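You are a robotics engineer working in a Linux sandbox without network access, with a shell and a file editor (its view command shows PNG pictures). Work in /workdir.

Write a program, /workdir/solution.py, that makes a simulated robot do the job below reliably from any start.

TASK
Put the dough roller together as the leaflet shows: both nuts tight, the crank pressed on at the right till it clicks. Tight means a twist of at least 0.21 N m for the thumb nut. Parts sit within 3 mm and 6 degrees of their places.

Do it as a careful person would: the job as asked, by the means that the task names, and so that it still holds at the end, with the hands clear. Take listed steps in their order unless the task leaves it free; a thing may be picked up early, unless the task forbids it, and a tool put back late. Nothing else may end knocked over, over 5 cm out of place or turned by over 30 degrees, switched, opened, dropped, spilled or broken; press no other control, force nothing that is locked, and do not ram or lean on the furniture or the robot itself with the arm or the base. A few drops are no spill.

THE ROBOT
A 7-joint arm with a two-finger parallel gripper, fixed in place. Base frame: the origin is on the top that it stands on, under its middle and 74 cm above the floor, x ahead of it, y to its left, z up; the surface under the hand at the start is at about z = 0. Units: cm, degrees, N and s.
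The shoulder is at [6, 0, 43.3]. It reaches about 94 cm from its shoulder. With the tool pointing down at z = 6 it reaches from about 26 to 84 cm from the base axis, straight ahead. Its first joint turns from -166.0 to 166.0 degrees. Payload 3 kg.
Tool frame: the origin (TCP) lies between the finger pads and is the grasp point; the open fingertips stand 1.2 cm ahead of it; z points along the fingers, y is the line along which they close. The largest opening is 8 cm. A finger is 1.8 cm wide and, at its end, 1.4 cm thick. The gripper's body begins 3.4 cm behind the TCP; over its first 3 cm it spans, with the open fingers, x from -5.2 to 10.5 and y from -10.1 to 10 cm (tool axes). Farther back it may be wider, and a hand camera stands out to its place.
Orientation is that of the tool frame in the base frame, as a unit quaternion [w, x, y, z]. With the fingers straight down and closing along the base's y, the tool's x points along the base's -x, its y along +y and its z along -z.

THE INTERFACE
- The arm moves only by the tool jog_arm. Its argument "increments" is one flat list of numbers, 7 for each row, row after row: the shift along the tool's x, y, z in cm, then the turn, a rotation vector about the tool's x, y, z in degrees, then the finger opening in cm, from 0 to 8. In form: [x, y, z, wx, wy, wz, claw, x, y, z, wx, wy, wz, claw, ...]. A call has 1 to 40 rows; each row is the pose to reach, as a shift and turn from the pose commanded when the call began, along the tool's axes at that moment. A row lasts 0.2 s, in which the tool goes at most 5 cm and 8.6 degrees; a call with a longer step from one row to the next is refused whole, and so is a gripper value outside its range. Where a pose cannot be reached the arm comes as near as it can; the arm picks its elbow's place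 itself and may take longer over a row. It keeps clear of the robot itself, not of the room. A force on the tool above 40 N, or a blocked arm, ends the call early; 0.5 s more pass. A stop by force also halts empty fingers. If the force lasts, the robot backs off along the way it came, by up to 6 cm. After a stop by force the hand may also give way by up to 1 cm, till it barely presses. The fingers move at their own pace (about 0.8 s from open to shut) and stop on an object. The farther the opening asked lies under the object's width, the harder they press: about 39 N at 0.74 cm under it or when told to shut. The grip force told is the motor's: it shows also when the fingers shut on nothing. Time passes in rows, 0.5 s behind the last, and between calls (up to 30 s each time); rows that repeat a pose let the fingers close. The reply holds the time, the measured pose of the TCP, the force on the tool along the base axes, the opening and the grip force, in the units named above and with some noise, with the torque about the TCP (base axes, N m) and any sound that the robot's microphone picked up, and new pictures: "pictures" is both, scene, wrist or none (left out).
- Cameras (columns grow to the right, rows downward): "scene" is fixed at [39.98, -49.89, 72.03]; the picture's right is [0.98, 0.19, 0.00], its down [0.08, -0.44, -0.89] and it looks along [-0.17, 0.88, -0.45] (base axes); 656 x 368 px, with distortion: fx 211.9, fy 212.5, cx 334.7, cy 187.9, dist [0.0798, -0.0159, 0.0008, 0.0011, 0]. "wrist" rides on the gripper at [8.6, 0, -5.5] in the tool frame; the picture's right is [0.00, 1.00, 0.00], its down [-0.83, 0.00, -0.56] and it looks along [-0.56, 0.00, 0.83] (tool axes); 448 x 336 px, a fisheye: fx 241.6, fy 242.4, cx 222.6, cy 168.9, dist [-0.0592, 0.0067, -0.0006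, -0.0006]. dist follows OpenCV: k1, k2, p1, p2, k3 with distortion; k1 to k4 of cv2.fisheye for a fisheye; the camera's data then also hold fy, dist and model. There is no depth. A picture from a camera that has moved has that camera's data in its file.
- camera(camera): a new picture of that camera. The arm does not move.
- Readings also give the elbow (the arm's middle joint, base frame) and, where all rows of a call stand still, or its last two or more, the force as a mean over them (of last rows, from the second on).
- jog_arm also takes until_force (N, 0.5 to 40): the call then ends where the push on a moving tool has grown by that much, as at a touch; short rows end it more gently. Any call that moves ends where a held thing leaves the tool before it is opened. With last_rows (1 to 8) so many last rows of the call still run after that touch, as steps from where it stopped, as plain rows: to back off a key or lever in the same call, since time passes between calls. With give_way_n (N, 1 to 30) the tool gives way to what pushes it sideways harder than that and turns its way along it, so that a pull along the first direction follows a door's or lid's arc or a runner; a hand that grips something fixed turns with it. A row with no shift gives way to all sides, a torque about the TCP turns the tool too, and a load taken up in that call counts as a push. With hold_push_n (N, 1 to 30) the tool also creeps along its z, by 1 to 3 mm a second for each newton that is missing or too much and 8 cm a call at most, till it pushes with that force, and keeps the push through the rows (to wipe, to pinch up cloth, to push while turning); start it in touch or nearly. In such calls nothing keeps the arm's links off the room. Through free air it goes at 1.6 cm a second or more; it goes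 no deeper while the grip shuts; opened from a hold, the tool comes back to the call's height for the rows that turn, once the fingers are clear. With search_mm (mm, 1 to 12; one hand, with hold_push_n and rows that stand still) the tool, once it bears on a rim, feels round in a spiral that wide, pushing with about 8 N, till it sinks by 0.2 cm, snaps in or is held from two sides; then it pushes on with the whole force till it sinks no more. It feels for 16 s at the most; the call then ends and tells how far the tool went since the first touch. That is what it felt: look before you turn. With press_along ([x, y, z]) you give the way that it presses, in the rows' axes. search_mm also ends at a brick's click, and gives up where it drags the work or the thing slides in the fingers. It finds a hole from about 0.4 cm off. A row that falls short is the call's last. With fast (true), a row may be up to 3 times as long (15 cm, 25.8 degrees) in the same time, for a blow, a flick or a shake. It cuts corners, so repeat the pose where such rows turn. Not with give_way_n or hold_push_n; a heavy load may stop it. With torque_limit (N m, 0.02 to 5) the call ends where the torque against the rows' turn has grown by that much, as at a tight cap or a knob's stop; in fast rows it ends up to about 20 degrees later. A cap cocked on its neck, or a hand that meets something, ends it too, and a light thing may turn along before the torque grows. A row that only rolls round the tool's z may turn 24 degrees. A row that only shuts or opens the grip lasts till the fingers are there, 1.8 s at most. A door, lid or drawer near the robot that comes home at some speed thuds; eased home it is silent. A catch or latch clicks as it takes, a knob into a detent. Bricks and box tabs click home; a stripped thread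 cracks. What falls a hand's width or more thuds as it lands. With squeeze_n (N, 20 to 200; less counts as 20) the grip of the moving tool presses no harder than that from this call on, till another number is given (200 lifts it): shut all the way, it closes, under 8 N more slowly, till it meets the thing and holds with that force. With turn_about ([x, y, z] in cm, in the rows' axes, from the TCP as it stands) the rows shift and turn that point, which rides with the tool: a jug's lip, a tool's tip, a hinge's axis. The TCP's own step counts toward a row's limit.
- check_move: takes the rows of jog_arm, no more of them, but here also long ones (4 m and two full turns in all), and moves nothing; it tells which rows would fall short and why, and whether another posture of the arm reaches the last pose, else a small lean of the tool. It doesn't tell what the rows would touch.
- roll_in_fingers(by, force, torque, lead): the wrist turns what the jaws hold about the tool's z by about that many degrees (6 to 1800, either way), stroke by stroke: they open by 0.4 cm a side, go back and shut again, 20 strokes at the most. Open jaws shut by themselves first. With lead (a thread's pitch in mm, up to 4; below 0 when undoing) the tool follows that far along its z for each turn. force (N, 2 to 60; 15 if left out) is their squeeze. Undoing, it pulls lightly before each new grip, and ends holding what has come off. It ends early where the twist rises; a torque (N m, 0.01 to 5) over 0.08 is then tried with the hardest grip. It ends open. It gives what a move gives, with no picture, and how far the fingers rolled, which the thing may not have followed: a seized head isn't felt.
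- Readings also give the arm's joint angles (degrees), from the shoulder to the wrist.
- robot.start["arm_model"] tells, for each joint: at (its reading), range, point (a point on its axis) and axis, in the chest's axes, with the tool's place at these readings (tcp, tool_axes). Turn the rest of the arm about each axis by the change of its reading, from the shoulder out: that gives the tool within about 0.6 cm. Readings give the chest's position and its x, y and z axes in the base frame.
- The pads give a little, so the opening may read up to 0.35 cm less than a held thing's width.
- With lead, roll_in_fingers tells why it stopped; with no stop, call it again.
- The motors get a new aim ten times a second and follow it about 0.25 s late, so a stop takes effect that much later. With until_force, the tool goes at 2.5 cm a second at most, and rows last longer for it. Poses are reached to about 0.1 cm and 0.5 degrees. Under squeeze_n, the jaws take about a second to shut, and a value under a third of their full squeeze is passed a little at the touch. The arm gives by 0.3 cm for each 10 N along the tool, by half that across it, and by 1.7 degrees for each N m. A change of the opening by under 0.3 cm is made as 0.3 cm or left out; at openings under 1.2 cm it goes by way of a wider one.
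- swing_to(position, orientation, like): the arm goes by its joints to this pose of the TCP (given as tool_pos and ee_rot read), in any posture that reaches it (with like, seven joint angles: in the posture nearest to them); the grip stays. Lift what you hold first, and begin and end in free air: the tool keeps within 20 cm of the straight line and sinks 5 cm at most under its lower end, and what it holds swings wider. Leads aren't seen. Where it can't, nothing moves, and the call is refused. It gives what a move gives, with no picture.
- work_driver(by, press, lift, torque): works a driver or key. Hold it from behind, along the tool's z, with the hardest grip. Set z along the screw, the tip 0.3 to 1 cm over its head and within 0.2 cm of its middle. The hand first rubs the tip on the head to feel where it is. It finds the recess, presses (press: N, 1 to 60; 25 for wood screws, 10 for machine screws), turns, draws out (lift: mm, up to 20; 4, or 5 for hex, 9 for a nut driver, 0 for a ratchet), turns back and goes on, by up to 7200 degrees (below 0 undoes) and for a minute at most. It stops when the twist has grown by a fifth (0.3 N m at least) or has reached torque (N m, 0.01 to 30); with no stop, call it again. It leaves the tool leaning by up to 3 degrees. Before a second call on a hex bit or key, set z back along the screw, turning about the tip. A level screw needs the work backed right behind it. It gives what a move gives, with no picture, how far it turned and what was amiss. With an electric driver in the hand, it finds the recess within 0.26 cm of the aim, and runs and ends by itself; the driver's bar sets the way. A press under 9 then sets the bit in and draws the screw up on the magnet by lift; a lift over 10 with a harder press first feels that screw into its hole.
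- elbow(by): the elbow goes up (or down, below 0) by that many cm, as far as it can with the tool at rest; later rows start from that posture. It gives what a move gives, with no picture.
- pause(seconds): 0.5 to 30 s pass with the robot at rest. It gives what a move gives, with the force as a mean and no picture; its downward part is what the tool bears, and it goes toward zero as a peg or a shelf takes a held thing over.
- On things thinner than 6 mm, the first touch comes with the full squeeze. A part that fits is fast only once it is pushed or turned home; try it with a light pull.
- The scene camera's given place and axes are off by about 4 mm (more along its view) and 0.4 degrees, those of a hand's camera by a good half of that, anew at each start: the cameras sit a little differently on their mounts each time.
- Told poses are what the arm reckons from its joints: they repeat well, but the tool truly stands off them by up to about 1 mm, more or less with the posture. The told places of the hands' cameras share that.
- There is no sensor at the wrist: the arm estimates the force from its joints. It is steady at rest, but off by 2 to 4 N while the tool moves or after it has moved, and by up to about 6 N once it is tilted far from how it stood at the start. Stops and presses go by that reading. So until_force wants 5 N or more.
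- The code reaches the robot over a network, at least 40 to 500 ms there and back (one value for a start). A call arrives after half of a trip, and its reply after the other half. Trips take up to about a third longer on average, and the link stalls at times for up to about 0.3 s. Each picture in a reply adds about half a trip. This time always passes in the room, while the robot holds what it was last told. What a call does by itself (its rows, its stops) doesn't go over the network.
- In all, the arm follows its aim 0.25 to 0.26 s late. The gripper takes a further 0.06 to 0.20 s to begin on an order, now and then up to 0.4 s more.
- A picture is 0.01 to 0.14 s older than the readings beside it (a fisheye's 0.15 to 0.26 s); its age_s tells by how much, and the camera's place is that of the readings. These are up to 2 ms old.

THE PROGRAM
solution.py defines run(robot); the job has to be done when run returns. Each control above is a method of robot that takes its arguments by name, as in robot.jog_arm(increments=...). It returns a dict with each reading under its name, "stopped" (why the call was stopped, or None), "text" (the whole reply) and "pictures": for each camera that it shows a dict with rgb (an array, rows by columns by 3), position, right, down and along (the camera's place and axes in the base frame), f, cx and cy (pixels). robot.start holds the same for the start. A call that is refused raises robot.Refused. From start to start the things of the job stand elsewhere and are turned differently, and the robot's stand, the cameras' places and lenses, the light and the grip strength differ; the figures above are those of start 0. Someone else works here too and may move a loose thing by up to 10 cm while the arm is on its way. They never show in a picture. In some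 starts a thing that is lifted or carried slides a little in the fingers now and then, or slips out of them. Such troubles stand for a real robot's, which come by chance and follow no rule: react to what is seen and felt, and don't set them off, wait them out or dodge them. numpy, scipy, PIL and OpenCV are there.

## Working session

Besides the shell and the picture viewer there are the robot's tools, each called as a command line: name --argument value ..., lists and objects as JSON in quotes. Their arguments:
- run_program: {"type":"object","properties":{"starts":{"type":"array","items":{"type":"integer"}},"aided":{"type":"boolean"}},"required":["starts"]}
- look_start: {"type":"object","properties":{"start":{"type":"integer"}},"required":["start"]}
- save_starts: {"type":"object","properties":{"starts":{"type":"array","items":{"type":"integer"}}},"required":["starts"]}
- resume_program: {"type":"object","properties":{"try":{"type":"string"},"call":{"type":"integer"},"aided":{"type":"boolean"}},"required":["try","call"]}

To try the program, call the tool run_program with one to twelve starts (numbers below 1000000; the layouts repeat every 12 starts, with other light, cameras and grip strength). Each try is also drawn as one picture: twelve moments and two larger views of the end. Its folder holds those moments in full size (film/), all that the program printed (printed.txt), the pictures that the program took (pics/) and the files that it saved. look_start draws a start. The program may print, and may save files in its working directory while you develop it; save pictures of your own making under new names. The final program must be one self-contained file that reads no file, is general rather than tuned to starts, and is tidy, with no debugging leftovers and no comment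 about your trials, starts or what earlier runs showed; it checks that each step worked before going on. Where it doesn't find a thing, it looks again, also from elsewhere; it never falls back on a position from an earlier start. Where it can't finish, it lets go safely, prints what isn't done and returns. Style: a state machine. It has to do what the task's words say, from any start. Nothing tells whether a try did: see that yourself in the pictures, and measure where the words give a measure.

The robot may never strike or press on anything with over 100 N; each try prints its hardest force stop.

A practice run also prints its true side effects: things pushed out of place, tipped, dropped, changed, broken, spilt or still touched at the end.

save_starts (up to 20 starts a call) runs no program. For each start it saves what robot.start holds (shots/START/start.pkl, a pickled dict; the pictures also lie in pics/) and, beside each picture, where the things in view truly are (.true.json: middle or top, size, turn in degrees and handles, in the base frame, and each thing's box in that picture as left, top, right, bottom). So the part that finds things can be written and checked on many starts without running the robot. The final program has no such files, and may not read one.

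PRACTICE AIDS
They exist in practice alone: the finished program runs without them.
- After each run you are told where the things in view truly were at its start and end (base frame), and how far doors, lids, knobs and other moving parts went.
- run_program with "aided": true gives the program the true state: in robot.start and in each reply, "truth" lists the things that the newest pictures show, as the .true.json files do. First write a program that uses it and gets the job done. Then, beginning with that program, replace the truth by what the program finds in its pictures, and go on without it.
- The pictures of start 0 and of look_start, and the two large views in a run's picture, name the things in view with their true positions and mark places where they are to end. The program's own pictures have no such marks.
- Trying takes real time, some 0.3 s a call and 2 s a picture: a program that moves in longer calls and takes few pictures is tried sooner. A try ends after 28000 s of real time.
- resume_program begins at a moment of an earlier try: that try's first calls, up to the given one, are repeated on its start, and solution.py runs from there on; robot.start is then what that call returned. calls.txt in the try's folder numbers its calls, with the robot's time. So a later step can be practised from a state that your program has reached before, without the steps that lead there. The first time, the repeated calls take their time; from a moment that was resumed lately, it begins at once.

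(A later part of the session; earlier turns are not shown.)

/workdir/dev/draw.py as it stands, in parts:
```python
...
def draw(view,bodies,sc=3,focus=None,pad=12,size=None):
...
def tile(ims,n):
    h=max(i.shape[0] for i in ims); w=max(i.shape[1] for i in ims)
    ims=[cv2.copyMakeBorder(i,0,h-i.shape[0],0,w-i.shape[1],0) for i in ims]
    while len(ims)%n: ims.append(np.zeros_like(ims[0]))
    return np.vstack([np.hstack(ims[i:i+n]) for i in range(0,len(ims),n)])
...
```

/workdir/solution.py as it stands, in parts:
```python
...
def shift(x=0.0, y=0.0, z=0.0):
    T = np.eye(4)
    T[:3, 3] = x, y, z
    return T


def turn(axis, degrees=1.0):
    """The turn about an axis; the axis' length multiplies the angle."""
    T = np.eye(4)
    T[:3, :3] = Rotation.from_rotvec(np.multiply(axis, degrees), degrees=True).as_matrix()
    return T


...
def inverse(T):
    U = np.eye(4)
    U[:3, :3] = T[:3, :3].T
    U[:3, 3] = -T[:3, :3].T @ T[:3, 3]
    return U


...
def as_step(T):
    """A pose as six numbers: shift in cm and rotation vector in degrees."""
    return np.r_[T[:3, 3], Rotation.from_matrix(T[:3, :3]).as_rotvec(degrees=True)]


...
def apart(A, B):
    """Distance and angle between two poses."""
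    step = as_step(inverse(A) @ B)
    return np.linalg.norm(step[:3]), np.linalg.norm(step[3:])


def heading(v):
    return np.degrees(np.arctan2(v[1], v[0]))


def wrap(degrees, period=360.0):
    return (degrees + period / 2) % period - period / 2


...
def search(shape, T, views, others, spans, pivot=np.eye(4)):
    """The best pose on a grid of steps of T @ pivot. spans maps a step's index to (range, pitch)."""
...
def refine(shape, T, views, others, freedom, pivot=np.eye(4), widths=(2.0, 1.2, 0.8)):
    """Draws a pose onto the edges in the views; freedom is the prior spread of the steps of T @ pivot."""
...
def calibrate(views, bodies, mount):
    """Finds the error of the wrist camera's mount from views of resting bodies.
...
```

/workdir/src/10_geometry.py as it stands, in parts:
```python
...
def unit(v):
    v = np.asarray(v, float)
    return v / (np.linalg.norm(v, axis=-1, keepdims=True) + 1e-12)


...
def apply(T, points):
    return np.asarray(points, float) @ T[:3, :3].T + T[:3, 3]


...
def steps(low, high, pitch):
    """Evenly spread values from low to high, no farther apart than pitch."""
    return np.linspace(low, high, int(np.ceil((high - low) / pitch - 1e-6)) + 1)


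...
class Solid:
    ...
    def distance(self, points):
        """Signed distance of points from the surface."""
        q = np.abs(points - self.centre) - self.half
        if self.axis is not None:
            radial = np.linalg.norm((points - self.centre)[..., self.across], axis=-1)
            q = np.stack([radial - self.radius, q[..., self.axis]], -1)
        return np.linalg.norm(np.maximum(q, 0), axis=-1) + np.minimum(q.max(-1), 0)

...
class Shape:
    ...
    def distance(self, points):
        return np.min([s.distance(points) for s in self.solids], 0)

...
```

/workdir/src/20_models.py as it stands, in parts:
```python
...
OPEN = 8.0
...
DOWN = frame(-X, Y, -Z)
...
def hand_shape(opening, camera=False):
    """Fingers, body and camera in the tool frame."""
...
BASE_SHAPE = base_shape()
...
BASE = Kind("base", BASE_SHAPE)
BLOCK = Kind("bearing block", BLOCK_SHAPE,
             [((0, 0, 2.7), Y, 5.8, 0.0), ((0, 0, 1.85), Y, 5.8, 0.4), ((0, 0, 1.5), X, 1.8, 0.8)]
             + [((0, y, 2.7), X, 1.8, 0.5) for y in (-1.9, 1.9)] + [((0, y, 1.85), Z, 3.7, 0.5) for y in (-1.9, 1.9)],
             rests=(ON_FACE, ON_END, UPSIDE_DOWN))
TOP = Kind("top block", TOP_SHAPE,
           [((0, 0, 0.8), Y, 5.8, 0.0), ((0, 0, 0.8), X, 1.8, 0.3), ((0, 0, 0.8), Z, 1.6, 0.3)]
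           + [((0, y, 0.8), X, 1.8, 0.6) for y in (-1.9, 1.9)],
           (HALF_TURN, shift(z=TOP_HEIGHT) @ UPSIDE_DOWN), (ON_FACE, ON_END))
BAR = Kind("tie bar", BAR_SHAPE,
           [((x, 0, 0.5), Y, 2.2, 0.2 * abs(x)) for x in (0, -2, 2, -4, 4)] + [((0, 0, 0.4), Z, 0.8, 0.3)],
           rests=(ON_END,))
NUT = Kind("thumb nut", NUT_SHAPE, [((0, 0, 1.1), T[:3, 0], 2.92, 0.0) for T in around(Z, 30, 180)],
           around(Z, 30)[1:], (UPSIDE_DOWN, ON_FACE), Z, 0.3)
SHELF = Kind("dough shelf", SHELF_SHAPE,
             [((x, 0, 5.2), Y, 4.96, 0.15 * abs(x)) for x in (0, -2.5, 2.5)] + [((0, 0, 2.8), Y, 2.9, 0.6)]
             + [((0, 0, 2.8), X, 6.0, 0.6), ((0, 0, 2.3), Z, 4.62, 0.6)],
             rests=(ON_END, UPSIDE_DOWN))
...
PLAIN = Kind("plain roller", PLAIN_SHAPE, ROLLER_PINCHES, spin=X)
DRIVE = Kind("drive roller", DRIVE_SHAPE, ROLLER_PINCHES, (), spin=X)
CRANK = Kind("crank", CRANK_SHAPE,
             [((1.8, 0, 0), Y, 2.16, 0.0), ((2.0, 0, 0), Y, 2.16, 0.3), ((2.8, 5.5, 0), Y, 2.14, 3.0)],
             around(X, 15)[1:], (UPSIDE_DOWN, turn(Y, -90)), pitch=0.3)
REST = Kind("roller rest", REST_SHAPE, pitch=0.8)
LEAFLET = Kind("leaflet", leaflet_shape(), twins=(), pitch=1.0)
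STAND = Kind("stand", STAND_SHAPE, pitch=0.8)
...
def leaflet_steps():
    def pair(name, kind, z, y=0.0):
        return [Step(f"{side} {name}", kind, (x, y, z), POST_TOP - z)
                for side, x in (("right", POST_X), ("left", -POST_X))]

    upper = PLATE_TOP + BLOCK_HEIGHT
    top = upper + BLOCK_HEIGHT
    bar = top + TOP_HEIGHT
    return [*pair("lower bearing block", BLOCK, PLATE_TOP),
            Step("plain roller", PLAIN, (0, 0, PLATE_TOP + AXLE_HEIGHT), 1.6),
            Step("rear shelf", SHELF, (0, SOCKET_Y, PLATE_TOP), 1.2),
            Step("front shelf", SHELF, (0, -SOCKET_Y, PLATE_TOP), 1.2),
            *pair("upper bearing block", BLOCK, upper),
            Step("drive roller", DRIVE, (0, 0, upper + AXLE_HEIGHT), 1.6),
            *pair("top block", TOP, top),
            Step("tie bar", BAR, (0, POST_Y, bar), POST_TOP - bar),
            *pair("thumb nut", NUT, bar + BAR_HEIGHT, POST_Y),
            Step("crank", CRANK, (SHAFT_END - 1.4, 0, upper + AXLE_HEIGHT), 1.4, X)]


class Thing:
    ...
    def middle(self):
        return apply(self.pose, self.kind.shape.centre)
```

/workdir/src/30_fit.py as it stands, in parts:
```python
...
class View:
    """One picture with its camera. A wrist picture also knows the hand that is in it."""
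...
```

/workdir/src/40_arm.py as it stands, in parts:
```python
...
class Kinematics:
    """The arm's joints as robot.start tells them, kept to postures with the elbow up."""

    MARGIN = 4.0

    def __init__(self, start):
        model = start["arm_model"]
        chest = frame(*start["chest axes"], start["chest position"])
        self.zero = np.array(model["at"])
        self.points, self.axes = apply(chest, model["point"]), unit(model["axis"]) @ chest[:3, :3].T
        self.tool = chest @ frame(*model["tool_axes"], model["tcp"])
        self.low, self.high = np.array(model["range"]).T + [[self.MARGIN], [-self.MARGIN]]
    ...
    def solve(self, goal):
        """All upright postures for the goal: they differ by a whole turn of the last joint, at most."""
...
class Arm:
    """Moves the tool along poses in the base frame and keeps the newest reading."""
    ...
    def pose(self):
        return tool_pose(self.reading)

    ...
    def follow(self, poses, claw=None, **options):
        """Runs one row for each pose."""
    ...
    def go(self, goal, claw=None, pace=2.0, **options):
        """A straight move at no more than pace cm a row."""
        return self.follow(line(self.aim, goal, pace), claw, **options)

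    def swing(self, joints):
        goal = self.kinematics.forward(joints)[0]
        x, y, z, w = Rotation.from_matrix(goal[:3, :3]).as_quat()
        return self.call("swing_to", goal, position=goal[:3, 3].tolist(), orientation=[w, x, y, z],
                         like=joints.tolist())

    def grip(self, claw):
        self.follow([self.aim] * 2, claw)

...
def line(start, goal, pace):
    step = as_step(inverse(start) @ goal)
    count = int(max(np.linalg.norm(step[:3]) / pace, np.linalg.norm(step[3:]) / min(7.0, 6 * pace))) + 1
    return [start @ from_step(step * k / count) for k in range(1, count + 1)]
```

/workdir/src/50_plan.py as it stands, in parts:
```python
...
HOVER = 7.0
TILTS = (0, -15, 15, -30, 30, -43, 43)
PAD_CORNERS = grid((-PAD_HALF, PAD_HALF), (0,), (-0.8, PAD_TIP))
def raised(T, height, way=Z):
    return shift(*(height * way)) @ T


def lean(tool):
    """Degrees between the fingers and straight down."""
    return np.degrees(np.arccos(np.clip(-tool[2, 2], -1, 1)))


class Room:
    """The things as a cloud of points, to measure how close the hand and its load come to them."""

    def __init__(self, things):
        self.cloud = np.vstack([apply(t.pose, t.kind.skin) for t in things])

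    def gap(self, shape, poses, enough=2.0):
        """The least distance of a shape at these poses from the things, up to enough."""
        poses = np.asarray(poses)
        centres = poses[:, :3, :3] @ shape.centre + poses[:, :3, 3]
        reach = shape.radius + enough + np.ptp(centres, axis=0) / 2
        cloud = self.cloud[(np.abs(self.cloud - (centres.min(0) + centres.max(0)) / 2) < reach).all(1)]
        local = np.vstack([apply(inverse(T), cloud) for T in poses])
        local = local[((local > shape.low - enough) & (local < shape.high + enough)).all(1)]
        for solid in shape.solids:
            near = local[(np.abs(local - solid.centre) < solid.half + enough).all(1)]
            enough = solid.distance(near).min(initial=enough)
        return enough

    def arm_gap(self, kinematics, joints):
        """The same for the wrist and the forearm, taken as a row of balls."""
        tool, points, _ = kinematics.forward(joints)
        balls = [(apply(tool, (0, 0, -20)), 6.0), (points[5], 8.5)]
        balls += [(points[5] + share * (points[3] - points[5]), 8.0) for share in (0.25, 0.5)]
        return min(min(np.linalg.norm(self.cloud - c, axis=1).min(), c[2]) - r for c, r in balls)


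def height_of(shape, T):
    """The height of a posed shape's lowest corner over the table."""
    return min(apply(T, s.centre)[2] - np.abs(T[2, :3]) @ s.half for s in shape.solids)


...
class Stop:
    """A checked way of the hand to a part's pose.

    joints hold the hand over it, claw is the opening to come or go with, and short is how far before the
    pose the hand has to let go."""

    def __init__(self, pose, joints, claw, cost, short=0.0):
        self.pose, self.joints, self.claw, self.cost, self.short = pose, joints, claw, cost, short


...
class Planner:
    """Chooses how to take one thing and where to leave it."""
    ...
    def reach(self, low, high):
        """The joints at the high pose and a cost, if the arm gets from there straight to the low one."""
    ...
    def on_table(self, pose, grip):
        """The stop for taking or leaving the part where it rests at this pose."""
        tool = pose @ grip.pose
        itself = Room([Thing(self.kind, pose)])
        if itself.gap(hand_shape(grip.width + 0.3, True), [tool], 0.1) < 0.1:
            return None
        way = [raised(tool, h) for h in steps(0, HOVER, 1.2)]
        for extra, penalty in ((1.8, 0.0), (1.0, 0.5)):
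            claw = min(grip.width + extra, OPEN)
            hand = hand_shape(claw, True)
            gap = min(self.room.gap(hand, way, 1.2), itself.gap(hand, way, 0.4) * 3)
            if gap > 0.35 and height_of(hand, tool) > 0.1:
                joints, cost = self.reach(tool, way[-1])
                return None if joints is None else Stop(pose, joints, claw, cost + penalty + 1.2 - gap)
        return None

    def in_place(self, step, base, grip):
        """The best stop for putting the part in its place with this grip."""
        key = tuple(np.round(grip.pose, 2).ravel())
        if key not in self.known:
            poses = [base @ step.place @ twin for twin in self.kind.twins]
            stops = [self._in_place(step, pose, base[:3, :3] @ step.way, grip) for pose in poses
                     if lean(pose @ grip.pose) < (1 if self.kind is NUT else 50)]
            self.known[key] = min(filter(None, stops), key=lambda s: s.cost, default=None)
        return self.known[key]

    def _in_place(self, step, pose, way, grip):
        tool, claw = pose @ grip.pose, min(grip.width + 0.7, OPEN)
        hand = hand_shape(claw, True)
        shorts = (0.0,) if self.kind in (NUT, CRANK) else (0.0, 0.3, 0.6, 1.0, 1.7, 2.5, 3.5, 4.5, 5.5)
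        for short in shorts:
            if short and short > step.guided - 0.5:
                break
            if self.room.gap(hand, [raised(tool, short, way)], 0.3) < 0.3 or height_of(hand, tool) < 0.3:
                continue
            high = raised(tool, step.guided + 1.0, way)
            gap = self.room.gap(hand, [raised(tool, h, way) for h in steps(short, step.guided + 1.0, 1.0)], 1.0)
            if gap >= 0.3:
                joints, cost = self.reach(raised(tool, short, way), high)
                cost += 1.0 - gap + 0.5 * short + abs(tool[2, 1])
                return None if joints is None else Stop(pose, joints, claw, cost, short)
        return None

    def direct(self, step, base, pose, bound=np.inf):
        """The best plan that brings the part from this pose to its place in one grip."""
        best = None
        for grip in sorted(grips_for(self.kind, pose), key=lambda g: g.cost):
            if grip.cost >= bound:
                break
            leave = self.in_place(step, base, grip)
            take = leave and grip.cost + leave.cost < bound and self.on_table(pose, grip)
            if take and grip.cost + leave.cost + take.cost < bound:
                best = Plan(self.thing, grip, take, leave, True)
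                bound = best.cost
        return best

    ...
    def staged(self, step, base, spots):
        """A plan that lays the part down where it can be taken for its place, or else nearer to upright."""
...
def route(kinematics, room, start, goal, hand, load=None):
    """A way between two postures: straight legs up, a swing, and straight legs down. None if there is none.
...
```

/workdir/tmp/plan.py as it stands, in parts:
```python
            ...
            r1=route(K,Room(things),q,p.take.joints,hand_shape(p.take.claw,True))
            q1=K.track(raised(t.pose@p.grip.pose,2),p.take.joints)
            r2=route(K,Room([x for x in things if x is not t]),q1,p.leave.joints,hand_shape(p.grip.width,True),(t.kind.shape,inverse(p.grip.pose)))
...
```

```bash
cd /workdir && python - <<'EOF'
s=open('src/50_plan.py').read()
a=s.index("    def __init__(self, things):"); b=s.index("    def arm_gap")
s=s[:a]+'''    def __init__(self, things):
        self.cloud = np.hstack([apply(t.pose, t.kind.skin).T for t in things]).astype(np.float32, order="C")

    def gaps(self, shape, poses, enough):
        """The distance of a shape from the things at each of these poses, up to enough."""
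        poses = np.asarray(poses)
        R, t = poses[:, :3, :3], poses[:, :3, 3:]
        centres = R @ np.transpose([s.centre for s in shape.solids]) + t
        halves = np.abs(R) @ np.transpose([s.half for s in shape.solids]) + enough
        lows, highs = np.float32((centres - halves).min(0).T), np.float32((centres + halves).max(0).T)
        cloud, gaps = within(self.cloud, lows.min(0), highs.max(0)), np.full(len(poses), float(enough))
        for solid, low, high in zip(shape.solids, lows, highs):
            near = within(cloud, low, high)
            if near.size:
                local = R.transpose(0, 2, 1) @ (near - t)
                index, column = np.nonzero(
                    (np.abs(local - solid.centre[:, None]) < solid.half[:, None] + enough).all(1))
                np.minimum.at(gaps, index, solid.distance(local[index, :, column]))
        return gaps

    def gap(self, shape, poses, enough):
        return self.gaps(shape, poses, enough).min()

'''+s[b:]
s=s.replace("np.linalg.norm(self.cloud - c, axis=1).min()","np.sqrt(((self.cloud - np.float32(c)[:, None]) ** 2).sum(0).min())")
s=s.replace('''        return min(min(np.sqrt(((self.cloud - np.float32(c)[:, None]) ** 2).sum(0).min()), c[2]) - r for c, r in balls)
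''','''        return min(min(np.sqrt(((self.cloud - np.float32(c)[:, None]) ** 2).sum(0).min()), c[2]) - r
                   for c, r in balls)


def within(cloud, low, high):
    return cloud[:, ((cloud > low[:, None]) & (cloud < high[:, None])).all(0)]
''')
s=s.replace("TILTS = (0, -15, 15, -30, 30, -43, 43)","TILTS = (0, -12, 12, -22, 22, -32, 32, -43, 43)")
a=s.index("        way = [raised(tool, h) for h in steps(0, HOVER"); b=s.index("    def in_place")
s=s[:a]+'''        for out, height in ((Z, HOVER), (-tool[:3, 2], HOVER), (-tool[:3, 2], HOVER / 2)):
            way = [raised(tool, h, out) for h in steps(0, height, 1.2)]
            for extra, penalty in ((1.8, 0.0), (1.0, 0.5)):
                claw = min(grip.width + extra, OPEN)
                hand = hand_shape(claw, True)
                gap = min(self.room.gap(hand, way, 1.2), itself.gap(hand, way, 0.4) * 3)
                if gap > 0.35 and height_of(hand, tool) > 0.1:
                    break
            else:
                return None
            joints, cost = self.reach(tool, way[-1])
            if joints is not None:
                return Stop(pose, out * height, joints, claw, cost + penalty + 1.2 - gap + (HOVER - height) / 7)
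        return None

'''+s[b:]
a=s.index("        shorts = (0.0,) if"); b=s.index("    def direct")
s=s[:a]+'''        heights = np.r_[0, 0.3, 0.6, steps(1.0, step.guided + 1.0, 0.8)]
        gaps = np.minimum.accumulate(self.room.gaps(hand, [raised(tool, h, way) for h in heights], 1.0)[::-1])[::-1]
        most = 0 if self.kind in (NUT, CRANK) else min(step.guided - 0.5, 5.5)
        costs = np.where((gaps > 0.3) & (heights <= most), 1.0 - gaps + 0.6 * heights, np.inf)
        short = heights[costs.argmin()]
        if np.isinf(costs.min()) or height_of(hand, tool) < 0.3:
            return None
        joints, cost = self.reach(raised(tool, short, way), raised(tool, heights[-1], way))
        cost += costs.min() + abs(tool[2, 1])
        return None if joints is None else Stop(pose, heights[-1] * way, joints, claw, cost, short)

'''+s[b:]
s=s.replace('''    joints hold the hand over it, claw is the opening to come or go with, and short is how far before the
    pose the hand has to let go."""

    def __init__(self, pose, joints, claw, cost, short=0.0):
        self.pose, self.joints, self.claw, self.cost, self.short = pose, joints, claw, cost, short''','''    The hand waits at the shift out from it, in the posture joints. claw is the opening to come or go with,
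    and short is how far before the pose the hand has to let go."""

    def __init__(self, pose, out, joints, claw, cost, short=0.0):
        self.pose, self.out, self.joints, self.claw, self.cost, self.short = pose, out, joints, claw, cost, short''')
open('src/50_plan.py','w').write(s)
s=open('src/40_arm.py').read()
s=s.replace("MARGIN = 4.0","MARGIN = 1.5")
open('src/40_arm.py','w').write(s)
s=open('tmp/plan.py').read()
s=s.replace("raised(t.pose@p.grip.pose,2)","raised(t.pose@p.grip.pose,2,unit(p.take.out))")
open('tmp/plan.py','w').write(s)
EOF
python -m cProfile -s tottime tmp/plan.py 0 5 | head -60 | cut -c1-150
```

```text
LAYOUT 0
   right lower bearing block  fin r68 w 1.8 [0.  1.9 2.7] lean 43 cam+1 short 0.0 cost 1.2 0.4 0.4 z [39, 22] t4.4
   left lower bearing block   fin r61 w 5.8 [0.  0.  2.7] lean 43 cam+1 short 0.0 cost 0.7 0.2 0.4 z [17, 17] t3.1
   plain roller               fin r28 w 3.5 [-1.2  0.   0. ] lean 12 cam-1 short 0.0 cost 0.4 1.9 0.3 z [17, 17] t1.4
    rear shelf NO PLAN
    front shelf NO PLAN
   right upper bearing block  fin r28 w 1.8 [ 0.  -1.9  2.7] lean 22 cam+1 short 0.0 cost 0.9 0.9 0.1 z [17, 17] t5.1
   left upper bearing block   fin r20 w 5.8 [0.  0.  2.7] lean 47 cam+1 short 0.0 cost 0.8 0.9 0.2 z [17, 22] t2.2
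   drive roller               fin r36 w 3.5 [2.4 0.  0. ] lean 12 cam-1 short 0.0 cost 0.6 0.0 0.0 z [22, 17] t0.5
   right top block            fin r71 w 5.8 [-0.   0.   1.3] lean 0 cam+0 short 0.6 cost 0.3 0.0 0.5 z [17, 17] t1.2
   left top block             fin r64 w 1.8 [0.  2.2 1.5] lean 22 cam+1 short 1.0 cost 1.4 0.0 0.7 z [17, 22] t1.2
   tie bar                    fin r77 w 2.2 [-0.   0.   1.3] lean 0 cam+0 short 0.3 cost 0.4 0.0 0.2 z [16, 3] t0.1
   right thumb nut            fin r78 w 2.92 [0.  0.  1.3] lean 0 cam+0 short 0.0 cost 0.1 0.0 0.3 z [17, 17] t1.2
   left thumb nut             STG r84 w 2.92 [-0.   0.1  1.5] lean 12 cam+1 short 0.0 cost 0.4 0.0 0.0 z [15, 3] t5.0
   left thumb nut             fin r68 w 2.92 [ 0.  -0.   1.3] lean 0 cam+0 short 0.0 cost 0.1 0.0 0.3 z [8, 17] t5.3
   crank                      fin r73 w 2.16 [2.1 0.  0.4] lean 12 cam+1 short 0.0 cost 0.7 0.4 0.1 z [17, 12] t1.1
LAYOUT 5
   right lower bearing block  fin r78 w 1.8 [0.  1.9 2.7] lean 43 cam+1 short 0.0 cost 1.2 0.4 0.4 z [40, 12] t4.4
   left lower bearing block   fin r71 w 1.8 [ 0.  -1.9  2.7] lean 43 cam+1 short 0.0 cost 1.2 0.8 0.4 z [17, 5] t3.6
   plain roller               fin r25 w 3.5 [1.2 0.  0. ] lean 22 cam+1 short 1.0 cost 0.5 2.1 1.1 z [17, 17] t1.3
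    rear shelf NO PLAN
    front shelf NO PLAN
   right upper bearing block  fin r36 w 1.8 [0.  1.9 2.7] lean 0 cam+0 short 0.0 cost 0.5 1.0 0.3 z [17, 17] t3.8
   left upper bearing block   fin r31 w 1.8 [ 0.  -1.9  2.7] lean 12 cam+1 short 0.0 cost 0.7 1.7 0.1 z [17, 17] t2.6
   drive roller               fin r30 w 3.5 [-1.2  0.   0. ] lean 22 cam+1 short 0.0 cost 0.5 0.8 0.0 z [17, 17] t0.9
   right top block            fin r74 w 5.8 [-0.   0.   1.3] lean 0 cam+0 short 0.6 cost 0.3 0.8 0.5 z [17, 17] t1.3
   left top block             fin r79 w 1.8 [0.  0.  1.3] lean 0 cam+0 short 1.6999999999999997 cost 0.6 0.0 1.2 z [17, 12] t0.8
   tie bar                    fin r79 w 2.2 [-0.   0.   1.3] lean 0 cam+0 short 0.3 cost 0.4 0.0 0.2 z [15, 3] t0.1
   right thumb nut            STG r90 w 2.92 [-0.3  0.   1.6] lean 32 cam+1 short 0.0 cost 0.8 0.9 0.0 z [17, 12] t5.8
   right thumb nut            fin r71 w 2.92 [-0.  -0.   1.3] lean 0 cam+0 short 0.0 cost 0.1 0.0 0.3 z [9, 17] t6.1
   left thumb nut             STG r84 w 2.92 [-0.   0.1  1.5] lean 12 cam+1 short 0.0 cost 0.4 0.0 0.0 z [17, 3] t2.1
   left thumb nut             fin r71 w 2.92 [0.  0.  1.3] lean 0 cam+0 short 0.0 cost 0.1 0.0 0.3 z [8, 12] t2.4
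   crank                      fin r86 w 2.14 [2.7 5.5 0.4] lean 12 cam-1 short 0.0 cost 3.4 0.0 1.1 z [15, 17] t2.4
         48236373 function calls (47956971 primitive calls) in 69.938 seconds

   Ordered by: internal time

   ncalls  tottime  percall  cumtime  percall filename:lineno(function)
  1489163   10.025    0.000   10.025    0.000 {method 'reduce' of 'numpy.ufunc' objects}
   122615    7.322    0.000    8.390    0.000 <string>:27(forward)
     8793    5.747    0.001   29.309    0.003 <string>:41(track)
   266679    5.679    0.000   12.407    0.000 <string>:54(within)
    21179    4.391    0.000   22.192    0.001 <string>:25(gaps)
   181752    2.982    0.000    5.995    0.000 numeric.py:2373(isclose)
   174853    2.286    0.000    7.757    0.000 numeric.py:1556(cross)
  1049118    1.905    0.000    3.032    0.000 numeric.py:1420(normalize_axis_tuple)
   965989    1.589    0.000    2.183    0.000 _twodim_base_impl.py:176(eye)
   524559    1.339    0.000    4.950    0.000 numeric.py:1482(moveaxis)
   119677    1.250    0.000    1.725    0.000 _index_tricks_impl.py:344(__getitem__)
    97726    1.224    0.000    3.525    0.000 <string>:91(distance)
    73022    1.190    0.000    5.071    0.000 <string>:31(frame)
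   727008    0.908    0.000    2.513    0.000 fromnumeric.py:89(_wrapreduction_any_all)
    38690    0.812    0.000    1.352    0.000 <string>:50(<genexpr>)
   216598    0.754    0.000    1.623    0.000 _linalg.py:2623(norm)
   100829    0.678    0.000    1.391    0.000 _linalg.py:557(inv)
   207774    0.663    0.000    0.710    0.000 <string>:44(apply)
    19131    0.641    0.000   10.884    0.001 <string>:70(grips_for)
    45062    0.635    0.000    1.008    0.000 _linalg.py:1689(svd)
   181752    0.584    0.000    1.217    0.000 _linalg.py:2380(det)
    75526    0.580    0.000    0.744    0.000 <string>:24(turn)
```

```bash
cd /workdir && python - <<'EOF'
s=open('src/50_plan.py').read()
s=s.replace("heights = np.r_[0, 0.3, 0.6, steps(1.0, step.guided + 1.0, 0.8)]","heights = np.r_[0, 0.3, 0.6, 0.75, steps(1.2, step.guided + 1.0, 0.8)]")
s=s.replace("min(step.guided - 0.5, 5.5)","min(step.guided - 0.2, 5.5)")
s=s.replace("costs = np.where((gaps > 0.3) & (heights <= most), 1.0 - gaps + 0.6 * heights, np.inf)",
"""costs = np.interp(gaps, (0.08, 0.3, 1.0), (3.0, 0.5, 0.0)) + np.interp(heights, (0, 1, 6), (0, 1.2, 4))
        costs[(gaps < 0.08) | (heights > most)] = np.inf""")
s=s.replace("min(grip.width + 0.7, OPEN)","min(grip.width + 0.6, OPEN)")
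open('src/50_plan.py','w').write(s)
s=open('src/20_models.py').read()
s=s.replace("PLATE_TOP), 1.2)","PLATE_TOP), 1.0)")
open('src/20_models.py','w').write(s)
EOF
cat > src/60_job.py <<'EOF'


# ---------------------------------------------------------------- the job

class Trouble(Exception):
    """Something that the running state cannot mend by itself."""


LYING = np.array([0.3, 0.3, 0.03, 0.05, 0.05, 4.0])
STANDING_FAST = np.array([0.12, 0.12, 0.05, 0.05, 0.05, 0.5])
PINCHED = np.array([0.15, 0.05, 0.1, 0.5, 1.5, 0.5])


class Job:
    """A state machine: each state is a method that returns the next one."""

    def __init__(self, robot):
        self.arm = Arm(robot)
        self.kinematics = self.arm.kinematics
        self.things = [Thing(STAND, np.eye(4))]
        self.steps = leaflet_steps()
        self.base = self.step = self.plan = self.held = self.in_hand = None
        self.spots = []
        self.tries = 0

    def run(self):
        state = self.survey
        while state:
            state = state()

    # ---- helpers

    def others(self, *left_out):
        return [t for t in self.things if t not in left_out and t is not self.held]

    def bodies(self, *left_out):
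        bodies = [t.body for t in self.others(*left_out)]
        if self.held and self.held not in left_out:
            bodies.append((self.held.kind.shape, self.arm.pose @ self.in_hand))
        return bodies

    def travel(self, joints, claw=None):
        """Brings the hand and its load to a posture, round everything that is known."""
        arm = self.arm
        load = self.held and (self.held.kind.shape, self.in_hand)
        opening = round(arm.width, 1) if self.held or claw is None else max(claw, round(arm.width, 1))
        way = route(self.kinematics, Room(self.others()), arm.joints, joints, hand_shape(opening, True), load)
        if way is None:
            raise Trouble("no free way")
        up, across, down = way
        stopped = arm.through(up) or arm.swing(across) or arm.through(down, claw)
        if stopped:
            raise Trouble(stopped)

    def locate(self, thing, view):
        """Fits a lying thing near its last known pose; tells whether it is there."""
        shape, others = thing.kind.shape, self.bodies(thing)
        pivot = inverse(thing.pose) @ shift(*thing.middle)
        pose = search(shape, thing.pose, [view], others, {0: (0.6, 0.1), 1: (0.6, 0.1), 5: (4, 2)}, pivot)
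        fit = refine(shape, pose, [view], others, LYING, pivot)
        log("locate", thing.kind.name, fit, thing.pose)
        if fit.support > 0.5:
            thing.pose = fit.pose
        return fit.support > 0.5

    def locate_base(self, view):
        fit = refine(BASE_SHAPE, self.base.pose, [view], self.bodies(self.base), STANDING_FAST)
        log("base", "", fit, self.base.pose)
        if fit.support > 0.4:
            moved = fit.pose @ inverse(self.base.pose)
            for thing in self.things:
                if thing.seated or thing is self.base:
                    thing.pose = moved @ thing.pose
        return fit.support > 0.4

    def locate_held(self, view):
        shape, others, pivot = self.held.kind.shape, self.bodies(self.held), inverse(self.in_hand)
        fit = refine(shape, view.tool @ self.in_hand, [view], others, PINCHED, pivot)
        log("held", self.held.kind.name, fit, view.tool @ self.in_hand)
        if fit.support > 0.4:
            self.in_hand = inverse(view.tool) @ fit.pose
        return fit.support > 0.4

    # ---- states

    def choose(self):
        """Takes up the first open step of the leaflet and plans it."""
        self.step = next((s for s in self.steps if s.thing is None), None)
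        if self.step is None:
            return self.park
        loose = [t for t in self.things if t.kind is self.step.kind and not t.seated]
        planners = [Planner(self.kinematics, self.things, t) for t in loose]
        self.plan = None
        for planner in planners:
            bound = self.plan.cost if self.plan else np.inf
            self.plan = planner.direct(self.step, self.base.pose, planner.thing.pose, bound) or self.plan
        for planner in planners:
            self.plan = self.plan or planner.staged(self.step, self.base.pose, self.spots)
        if self.plan is None:
            raise Trouble("no grip")
        log_plan(self.step, self.plan)
        return self.approach

    def approach(self):
        thing, take = self.plan.thing, self.plan.take
        self.travel(take.joints, take.claw)
        if not self.locate(thing, self.arm.look()):
            raise Trouble("not there")
        return self.grasp

    def grasp(self):
        arm, thing, grip, take = self.arm, self.plan.thing, self.plan.grip, self.plan.take
        tool = thing.pose @ grip.pose
        if arm.through([shift(*take.out * 0.4) @ tool], pace=1.0) or arm.go(tool, pace=0.4, until_force=8):
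            raise Trouble("touched")
        arm.grip(0.0)
        note("width", arm.width, grip.width, arm.reading["finger_force"])
        if not -0.45 < arm.width - grip.width < 0.2:
            raise Trouble("not gripped")
        self.held, self.in_hand = thing, inverse(grip.pose)
        arm.go(raised(tool, 2.0, unit(take.out)), pace=0.5)
        self.travel(self.plan.leave.joints)
        return self.align if self.plan.final else self.lay_down

    def lay_down(self):
        arm, leave = self.arm, self.plan.leave
        self.locate_held(arm.look())
        tool = leave.pose @ inverse(self.in_hand)
        arm.through([shift(*leave.out * 0.2) @ tool], pace=1.0)
        arm.go(raised(tool, 0.05), pace=0.2, until_force=6)
        self.let_go(leave.claw)
        arm.go(shift(*leave.out) @ tool, pace=1.0)
        self.locate(self.plan.thing, arm.look())
        return self.choose

    def let_go(self, claw):
        self.held.pose = self.arm.pose @ self.in_hand
        self.held = None
        self.arm.grip(claw)

    def seat(self):
        """The planned place of the held part, with the base where it was last seen."""
        return self.base.pose @ self.twin_place

    def align(self):
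        arm, step, leave = self.arm, self.step, self.plan.leave
        self.twin_place = inverse(self.base.pose) @ leave.pose
        view = arm.look()
        self.locate_base(view)
        self.locate_held(view)
        return self.press if step.kind is CRANK else self.screw if step.kind is NUT else self.insert

    def insert(self):
        arm, step, leave = self.arm, self.step, self.plan.leave
        tool = self.seat() @ inverse(self.in_hand)
        arm.go(raised(tool, step.guided + 0.4), pace=0.5)
        stopped = arm.go(raised(tool, leave.short + 0.08), pace=0.25, until_force=7)
        note("insert", stopped, as_step(inverse(tool) @ arm.pose), arm.pose[2, 3] - tool[2, 3], arm.force)
        if stopped:
            raise Trouble("blocked")
        self.let_go(leave.claw)
        arm.go(shift(*leave.out) @ tool, pace=1.0)
        return self.verify

    def verify(self):
        thing = self.plan.thing
        thing.pose = self.seat()
        fit = refine(thing.kind.shape, thing.pose, [self.arm.look()], self.bodies(thing), [0.1, 0.1, 0.2, 1, 1, 1])
        log("verify", thing.kind.name, fit, thing.pose)
        thing.seated, self.step.thing = True, thing
        return self.choose

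    def screw(self):
        return None

    def press(self):
        return None

    def park(self):
        return None


def run(robot):
    Job(robot).run()
EOF
python - <<'EOF'
s=open('/workdir/src/40_arm.py').read()
s=s.replace('''    def swing(self, joints):''','''    def through(self, corners, claw=None, pace=2.0):
        """Straight moves from one pose to the next."""
        legs = [(a, b) for a, b in zip([self.aim] + corners, corners) if max(apart(a, b)) > 0.02]
        poses = [T for a, b in legs for T in line(a, b, pace)]
        return self.follow(poses or [self.aim], claw) if poses or claw is not None else None

    def swing(self, joints):''')
open('/workdir/src/40_arm.py','w').write(s)
EOF
cat > dev/aid.py <<'EOF'


# ---- dev only
import pickle
np.set_printoptions(precision=2, suppress=True, linewidth=200)
def note(*a): print('   ', *a)
def log(what, name, fit, was): print('   ', what, name, 'sup %.2f seen %.0f' % (fit.support, fit.seen), as_step(inverse(was) @ fit.pose), fit.spread)
def log_plan(st, p):
    t = p.thing
    print(st.name, 'fin' if p.final else 'STG', 'r%.0f' % np.hypot(*t.middle[:2]), 'w', p.grip.width, p.grip.pose[:3, 3], 'lean %.0f cam%+d' % (lean(t.pose @ p.grip.pose), np.sign((t.pose @ p.grip.pose)[2, 0].round(2))), 'short', p.leave.short, 'cost %.1f %.1f %.1f' % (p.grip.cost, p.take.cost, p.leave.cost))
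_look = Arm.look
def look(self):
    v = _look(self); self.count = getattr(self, 'count', 0) + 1
    job = JOB[0]
    pickle.dump(dict(pic=self.reading['pictures']['wrist'], tool=v.tool, opening=v.opening, mount=self.mount, things=[(t.kind.name, self.pose @ job.in_hand if t is job.held else t.pose, t.seated, t is job.held) for t in job.things], truth=self.reading.get('truth')), open('v%03d.pkl' % self.count, 'wb'))
    print('    look', self.count, 't=%.0f' % self.reading['time'])
    return v
Arm.look = look
JOB = []
def run(robot):
    JOB.append(Job(robot)); JOB[0].run()
EOF
cat > dev/aid2.py <<'EOF'
def planar(x,y,yaw,z=0): return shift(x,y,z)@turn(Z,yaw)
KN={'roller base':BASE,'bearing block':BLOCK,'plain roller':PLAIN,'drive roller':DRIVE,'dough shelf':SHELF,'top block':TOP,'tie bar':BAR,'thumb nut':NUT,'roller crank':CRANK}
LEAF={0:(43.2,43.5,4),5:(59.8,33.9,7),11:(49.9,32.2,2),9:(7.5,60.8,46)}
def survey(self):
    for t in self.arm.robot.start['truth']:
        n=t['name']; x,y,z=t['centre']; a=t['yaw']
        if n=='plain roller': T=planar(x,y,a+90,2.33)
        elif n=='drive roller': T=planar(x,y,a+90,2.33)@shift(-1.0)
        elif n=='roller crank': T=planar(x,y,a-90,1.1)@shift(-2.46,-2.75)
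        else: T=planar(x,y,a)
        if n in KN: self.things.append(Thing(KN[n],T))
    self.base=[t for t in self.things if t.kind is BASE][0]
    c=self.base.middle
    L=min([(43.2,43.5,4),(59.8,33.9,7),(7.5,60.8,46),(61,-13,-45)],key=lambda l:abs(np.hypot(l[0]-c[0],l[1]-c[1])-30)+abs(wrap(l[2]-heading(self.base.pose[:,0])))/20)
    self.things.append(Thing(LEAFLET,planar(*L)@shift(0,-10.3,0)@turn(X,54)))
    self.spots=sorted([t.middle*(1,1,0) for t in self.things if t.kind in (BLOCK,TOP)],key=lambda s:abs(np.linalg.norm(s)-60))
    views=[]
    az=heading(c)
    for dx,dy,z,tilt,yaw in ((0,0,28,20,0),(6,-6,22,0,70),(4,-3,22,0,-80),(8,-2,22,-15,170)):
        q=self.kinematics.solve(shift(c[0],c[1],z)@turn(Z,az)@shift(dx,dy)@turn(Y,tilt)@turn(Z,yaw)@DOWN)
        if q is not None:
            self.travel(q); views.append(self.arm.look())
    fit=[t for t in self.things if t.kind in (BASE,BLOCK,TOP)]
    self.arm.mount,poses=calibrate(views,[t.body for t in fit],np.eye(4))
    note('mount',as_step(self.arm.mount))
    for t,T in zip(fit,poses): note(t.kind.name,as_step(inverse(t.pose)@T)); t.pose=T
    return self.choose
Job.survey=survey
EOF
cat > build.sh <<'EOF'
cd /workdir; cat src/[1-6]*.py "$@" > solution.py; python -c "import ast;ast.parse(open('solution.py').read())"
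EOF
sh build.sh dev/aid.py dev/aid2.py; python tmp/plan.py 0 | cut -c1-150
```

```text
LAYOUT 0
   right lower bearing block  fin r68 w 1.8 [0.  1.9 2.7] lean 43 cam+1 short 0.0 cost 1.2 0.4 0.3 z [39, 22] t3.6
   left lower bearing block   fin r61 w 5.8 [0.  0.  2.7] lean 43 cam+1 short 0.0 cost 0.7 0.2 0.3 z [17, 17] t2.5
   plain roller               fin r28 w 3.5 [-1.2  0.   0. ] lean 12 cam-1 short 0.0 cost 0.4 1.9 0.2 z [17, 17] t1.0
   rear shelf                 fin r56 w 4.96 [0.  0.  5.2] lean 0 cam+0 short 0.75 cost 0.0 0.0 2.6 z [12, 17] t0.9
   front shelf                fin r40 w 4.96 [0.  0.  5.2] lean 0 cam+0 short 0.75 cost 0.0 0.3 2.6 z [12, 12] t0.6
   right upper bearing block  fin r28 w 5.8 [0.  0.  2.7] lean 43 cam+1 short 0.0 cost 0.7 0.0 0.5 z [17, 17] t2.4
   left upper bearing block   fin r20 w 5.8 [0.  0.  2.7] lean 47 cam+1 short 0.0 cost 0.8 0.9 0.4 z [17, 22] t1.9
   drive roller               fin r36 w 3.5 [2.4 0.  0. ] lean 12 cam-1 short 0.0 cost 0.6 0.0 0.1 z [22, 17] t0.4
   right top block            fin r71 w 5.8 [-0.   0.   1.3] lean 0 cam+0 short 0.0 cost 0.3 0.0 0.5 z [17, 17] t0.7
   left top block             fin r64 w 5.8 [0.1 0.  1.5] lean 12 cam-1 short 0.0 cost 0.5 1.2 0.4 z [15, 17] t0.9
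   tie bar                    fin r77 w 2.2 [-0.   0.   1.3] lean 0 cam+0 short 0.0 cost 0.4 0.0 0.2 z [17, 3] t0.1
   right thumb nut            fin r78 w 2.92 [-0.   0.   1.3] lean 0 cam+0 short 0.0 cost 0.1 0.0 0.2 z [17, 17] t1.5
   left thumb nut             STG r84 w 2.92 [-0.   0.1  1.5] lean 12 cam+1 short 0.0 cost 0.4 0.0 0.0 z [15, 3] t4.8
   left thumb nut             fin r68 w 2.92 [ 0.  -0.   1.3] lean 0 cam+0 short 0.0 cost 0.1 0.0 0.2 z [8, 17] t5.4
   crank                      fin r73 w 2.16 [2.1 0.  0.4] lean 12 cam+1 short 0.0 cost 0.7 0.4 0.1 z [17, 12] t1.1
```

run_program --starts '[0]' --aided true

```text
start 0: the program crashed; ended at 97 s after 44 calls; force stops 0; side effects: roller block2 is still touched; picture: runs/010_start0/film.png
truly, at the start (base frame, cm): roller base middle [47.9, 14.9, 6.5], turned -3.0 degrees; bearing block middle [27.1, 5.9, 1.9], turned 10.0 degrees; bearing block middle [19.7, -0.2, 1.9], turned 22.0 degrees; bearing block middle [60.8, 7.8, 1.9], turned 12.0 degrees; bearing block middle [67.8, 9.7, 1.9], turned -18.0 degrees; plain roller middle [22.0, 17.3, 2.3], turned 72.0 degrees; drive roller middle [25.5, 24.8, 2.3], turned -108.0 degrees; dough shelf middle [40.0, -6.1, 3.1], turned 0.0 degrees; top block middle [62.3, 16.7, 0.8], turned -10.0 degrees; dough shelf middle [55.9, -2.5, 3.1], turned -13.0 degrees; top block middle [69.0, 17.3, 0.8], turned -22.0 degrees; tie bar middle [72.3, 25.9, 0.4], turned 18.0 degrees; thumb nut middle [83.2, 11.9, 0.8], turned -1.0 degrees; thumb nut middle [76.5, 12.7, 0.8], turned 16.0 degrees; roller crank middle [73.0, -4.5, 1.1], turned 115.0 degrees
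truly, at the end (base frame, cm): roller base middle [47.9, 14.9, 6.5], turned -3.0 degrees; bearing block middle [27.1, 5.9, 1.9], turned 10.0 degrees; bearing block middle [19.7, -0.2, 1.9], turned 22.0 degrees; bearing block middle [39.9, 15.3, 13.1], turned -2.0 degrees; bearing block middle [56.0, 14.6, 3.3], turned 177.0 degrees; plain roller middle [22.0, 17.3, 2.3], turned 72.0 degrees; drive roller middle [25.5, 24.8, 2.3], turned -108.0 degrees; dough shelf middle [40.0, -6.1, 3.1], turned 0.0 degrees; top block middle [62.3, 16.7, 0.8], turned -10.0 degrees; dough shelf middle [55.9, -2.5, 3.1], turned -13.0 degrees; top block middle [69.0, 17.3, 0.8], turned -22.0 degrees; tie bar middle [72.3, 25.9, 0.4], turned 18.0 degrees; thumb nut middle [83.2, 11.9, 0.8], turned -1.0 degrees; thumb nut middle [76.5, 12.7, 0.8], turned 16.0 degrees; roller crank middle [73.0, -4.5, 1.1], turned 115.0 degrees; roller rest middle [23.3, 21.2, 0.8], turned -18.0 degrees
    look 1 t=3
    look 2 t=8
    look 3 t=15
    look 4 t=24
    mount [ 0.06 -0.02  0.01 -0.09  0.28 -0.21]
    base [ 0.01 -0.05 -0.06  0.   -0.01  0.3 ]
    bearing block [-0.13 -0.12 -0.04 -0.    0.    0.69]
    bearing block [-0.04 -0.04  0.   -0.    0.   -0.16]
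    bearing block [ 0.07 -0.17  0.    0.   -0.   -0.4 ]
    bearing block [ 0.2  -0.06  0.02 -0.   -0.    0.03]
    top block [ 0.11 -0.02  0.    0.   -0.   -0.35]
    top block [ 0.19 -0.01  0.02  0.    0.    0.21]
right lower bearing block fin r69 w 1.8 [0.  1.9 2.7] lean 43 cam+1 short 0.0 cost 1.2 0.3 0.3
    look 5 t=36
    locate bearing block sup 0.93 seen 79 [-0.14  0.04  0.02  0.   -0.   -0.14] [0.01 0.01 0.03 0.05 0.05 0.31]
    width 1.76 1.8 38.8
    look 6 t=51
    base  sup 0.84 seen 408 [-0.02 -0.06  0.04  0.   -0.   -0.07] [0.02 0.01 0.03 0.05 0.05 0.09]
    held bearing block sup 0.94 seen 104 [ 0.03  0.17  0.12 -0.29  0.5   0.41] [0.02 0.01 0.02 0.31 0.68 0.29]
    insert None [ 0.09 -0.   -0.11 -0.19  0.39  0.04] 0.13753627894602838 [-0.6  1.   0.9]
    look 7 t=70
    verify bearing block sup 0.86 seen 63 [-0.04 -0.01  0.02  0.09  0.31 -0.21] [0.05 0.06 0.15 0.86 0.77 0.44]
left lower bearing block fin r61 w 5.8 [0.  0.  2.7] lean 43 cam+1 short 0.0 cost 0.7 0.2 0.3
    look 8 t=78
    locate bearing block sup 0.87 seen 95 [ 0.01  0.06  0.02 -0.    0.    0.03] [0.01 0.01 0.03 0.05 0.05 0.3 ]
    width 5.76 5.8 39.0
    look 9 t=93
    base  sup 0.80 seen 208 [ 0.21  0.08  0.03 -0.   -0.    0.49] [0.01 0.01 0.04 0.05 0.05 0.16]
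    held bearing block sup 0.87 seen 146 [-0.03 -0.1   0.11 -0.08 -0.06 -0.04] [0.02 0.01 0.01 0.25 0.19 0.33]
    insert stopped in row 10: the force on the tool changed by as much as was asked; the commanded pose now lies on the row's line, as far along as the tool got [ 6.8  -0.01 -7.24 -0.02 -0.11  0.  ] 9.92819340339779 [ 0.7 -0.7  1.4]
Traceback (most recent call last):
  File "solution.py", line 1233, in run
    JOB.append(Job(robot)); JOB[0].run()
                            ~~~~~~~~~~^^
  File "solution.py", line 1057, in run
    state = state()
  File "solution.py", line 1188, in insert
    raise Trouble("blocked")
<run_path>.Trouble: blocked
```

```bash
cd /workdir && cat >> dev/draw.py <<'EOF'
KINDS={k.name:k for k in (BASE,BLOCK,PLAIN,DRIVE,SHELF,TOP,BAR,NUT,CRANK,REST,LEAFLET,STAND)}
def loadv(run,n,mount=None):
    d=pickle.load(open(f'runs/{run}/v{n:03d}.pkl','rb'))
    v=View(d['pic'],d['tool'],d['opening'],d['mount'] if mount is None else mount)
    th=[]
    for name,T,seated,held in d['things']:
        t=Thing(KINDS[name],T); t.seated=seated; t.held=held; th.append(t)
    return v,th,d
EOF
cat > tmp/show.py <<'EOF'
import glob,sys
for f in sorted(glob.glob('src/[1-5]*.py')): exec(open(f).read())
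exec(open('dev/draw.py').read())
run=sys.argv[1]; sc=float(sys.argv[2]); n=int(sys.argv[3]); ims=[]
for a in sys.argv[4:]:
    v,th,d=loadv(run,int(a.rstrip('r')))
    ims.append(draw(v,[] if a.endswith('r') else [t.body for t in th if t.kind is not STAND],sc))
cv2.imwrite('tmp/a.png',tile(ims,n))
EOF
python tmp/show.py 010_start0 2 2 6 9 6r 9r
```

```text
(no output)
```

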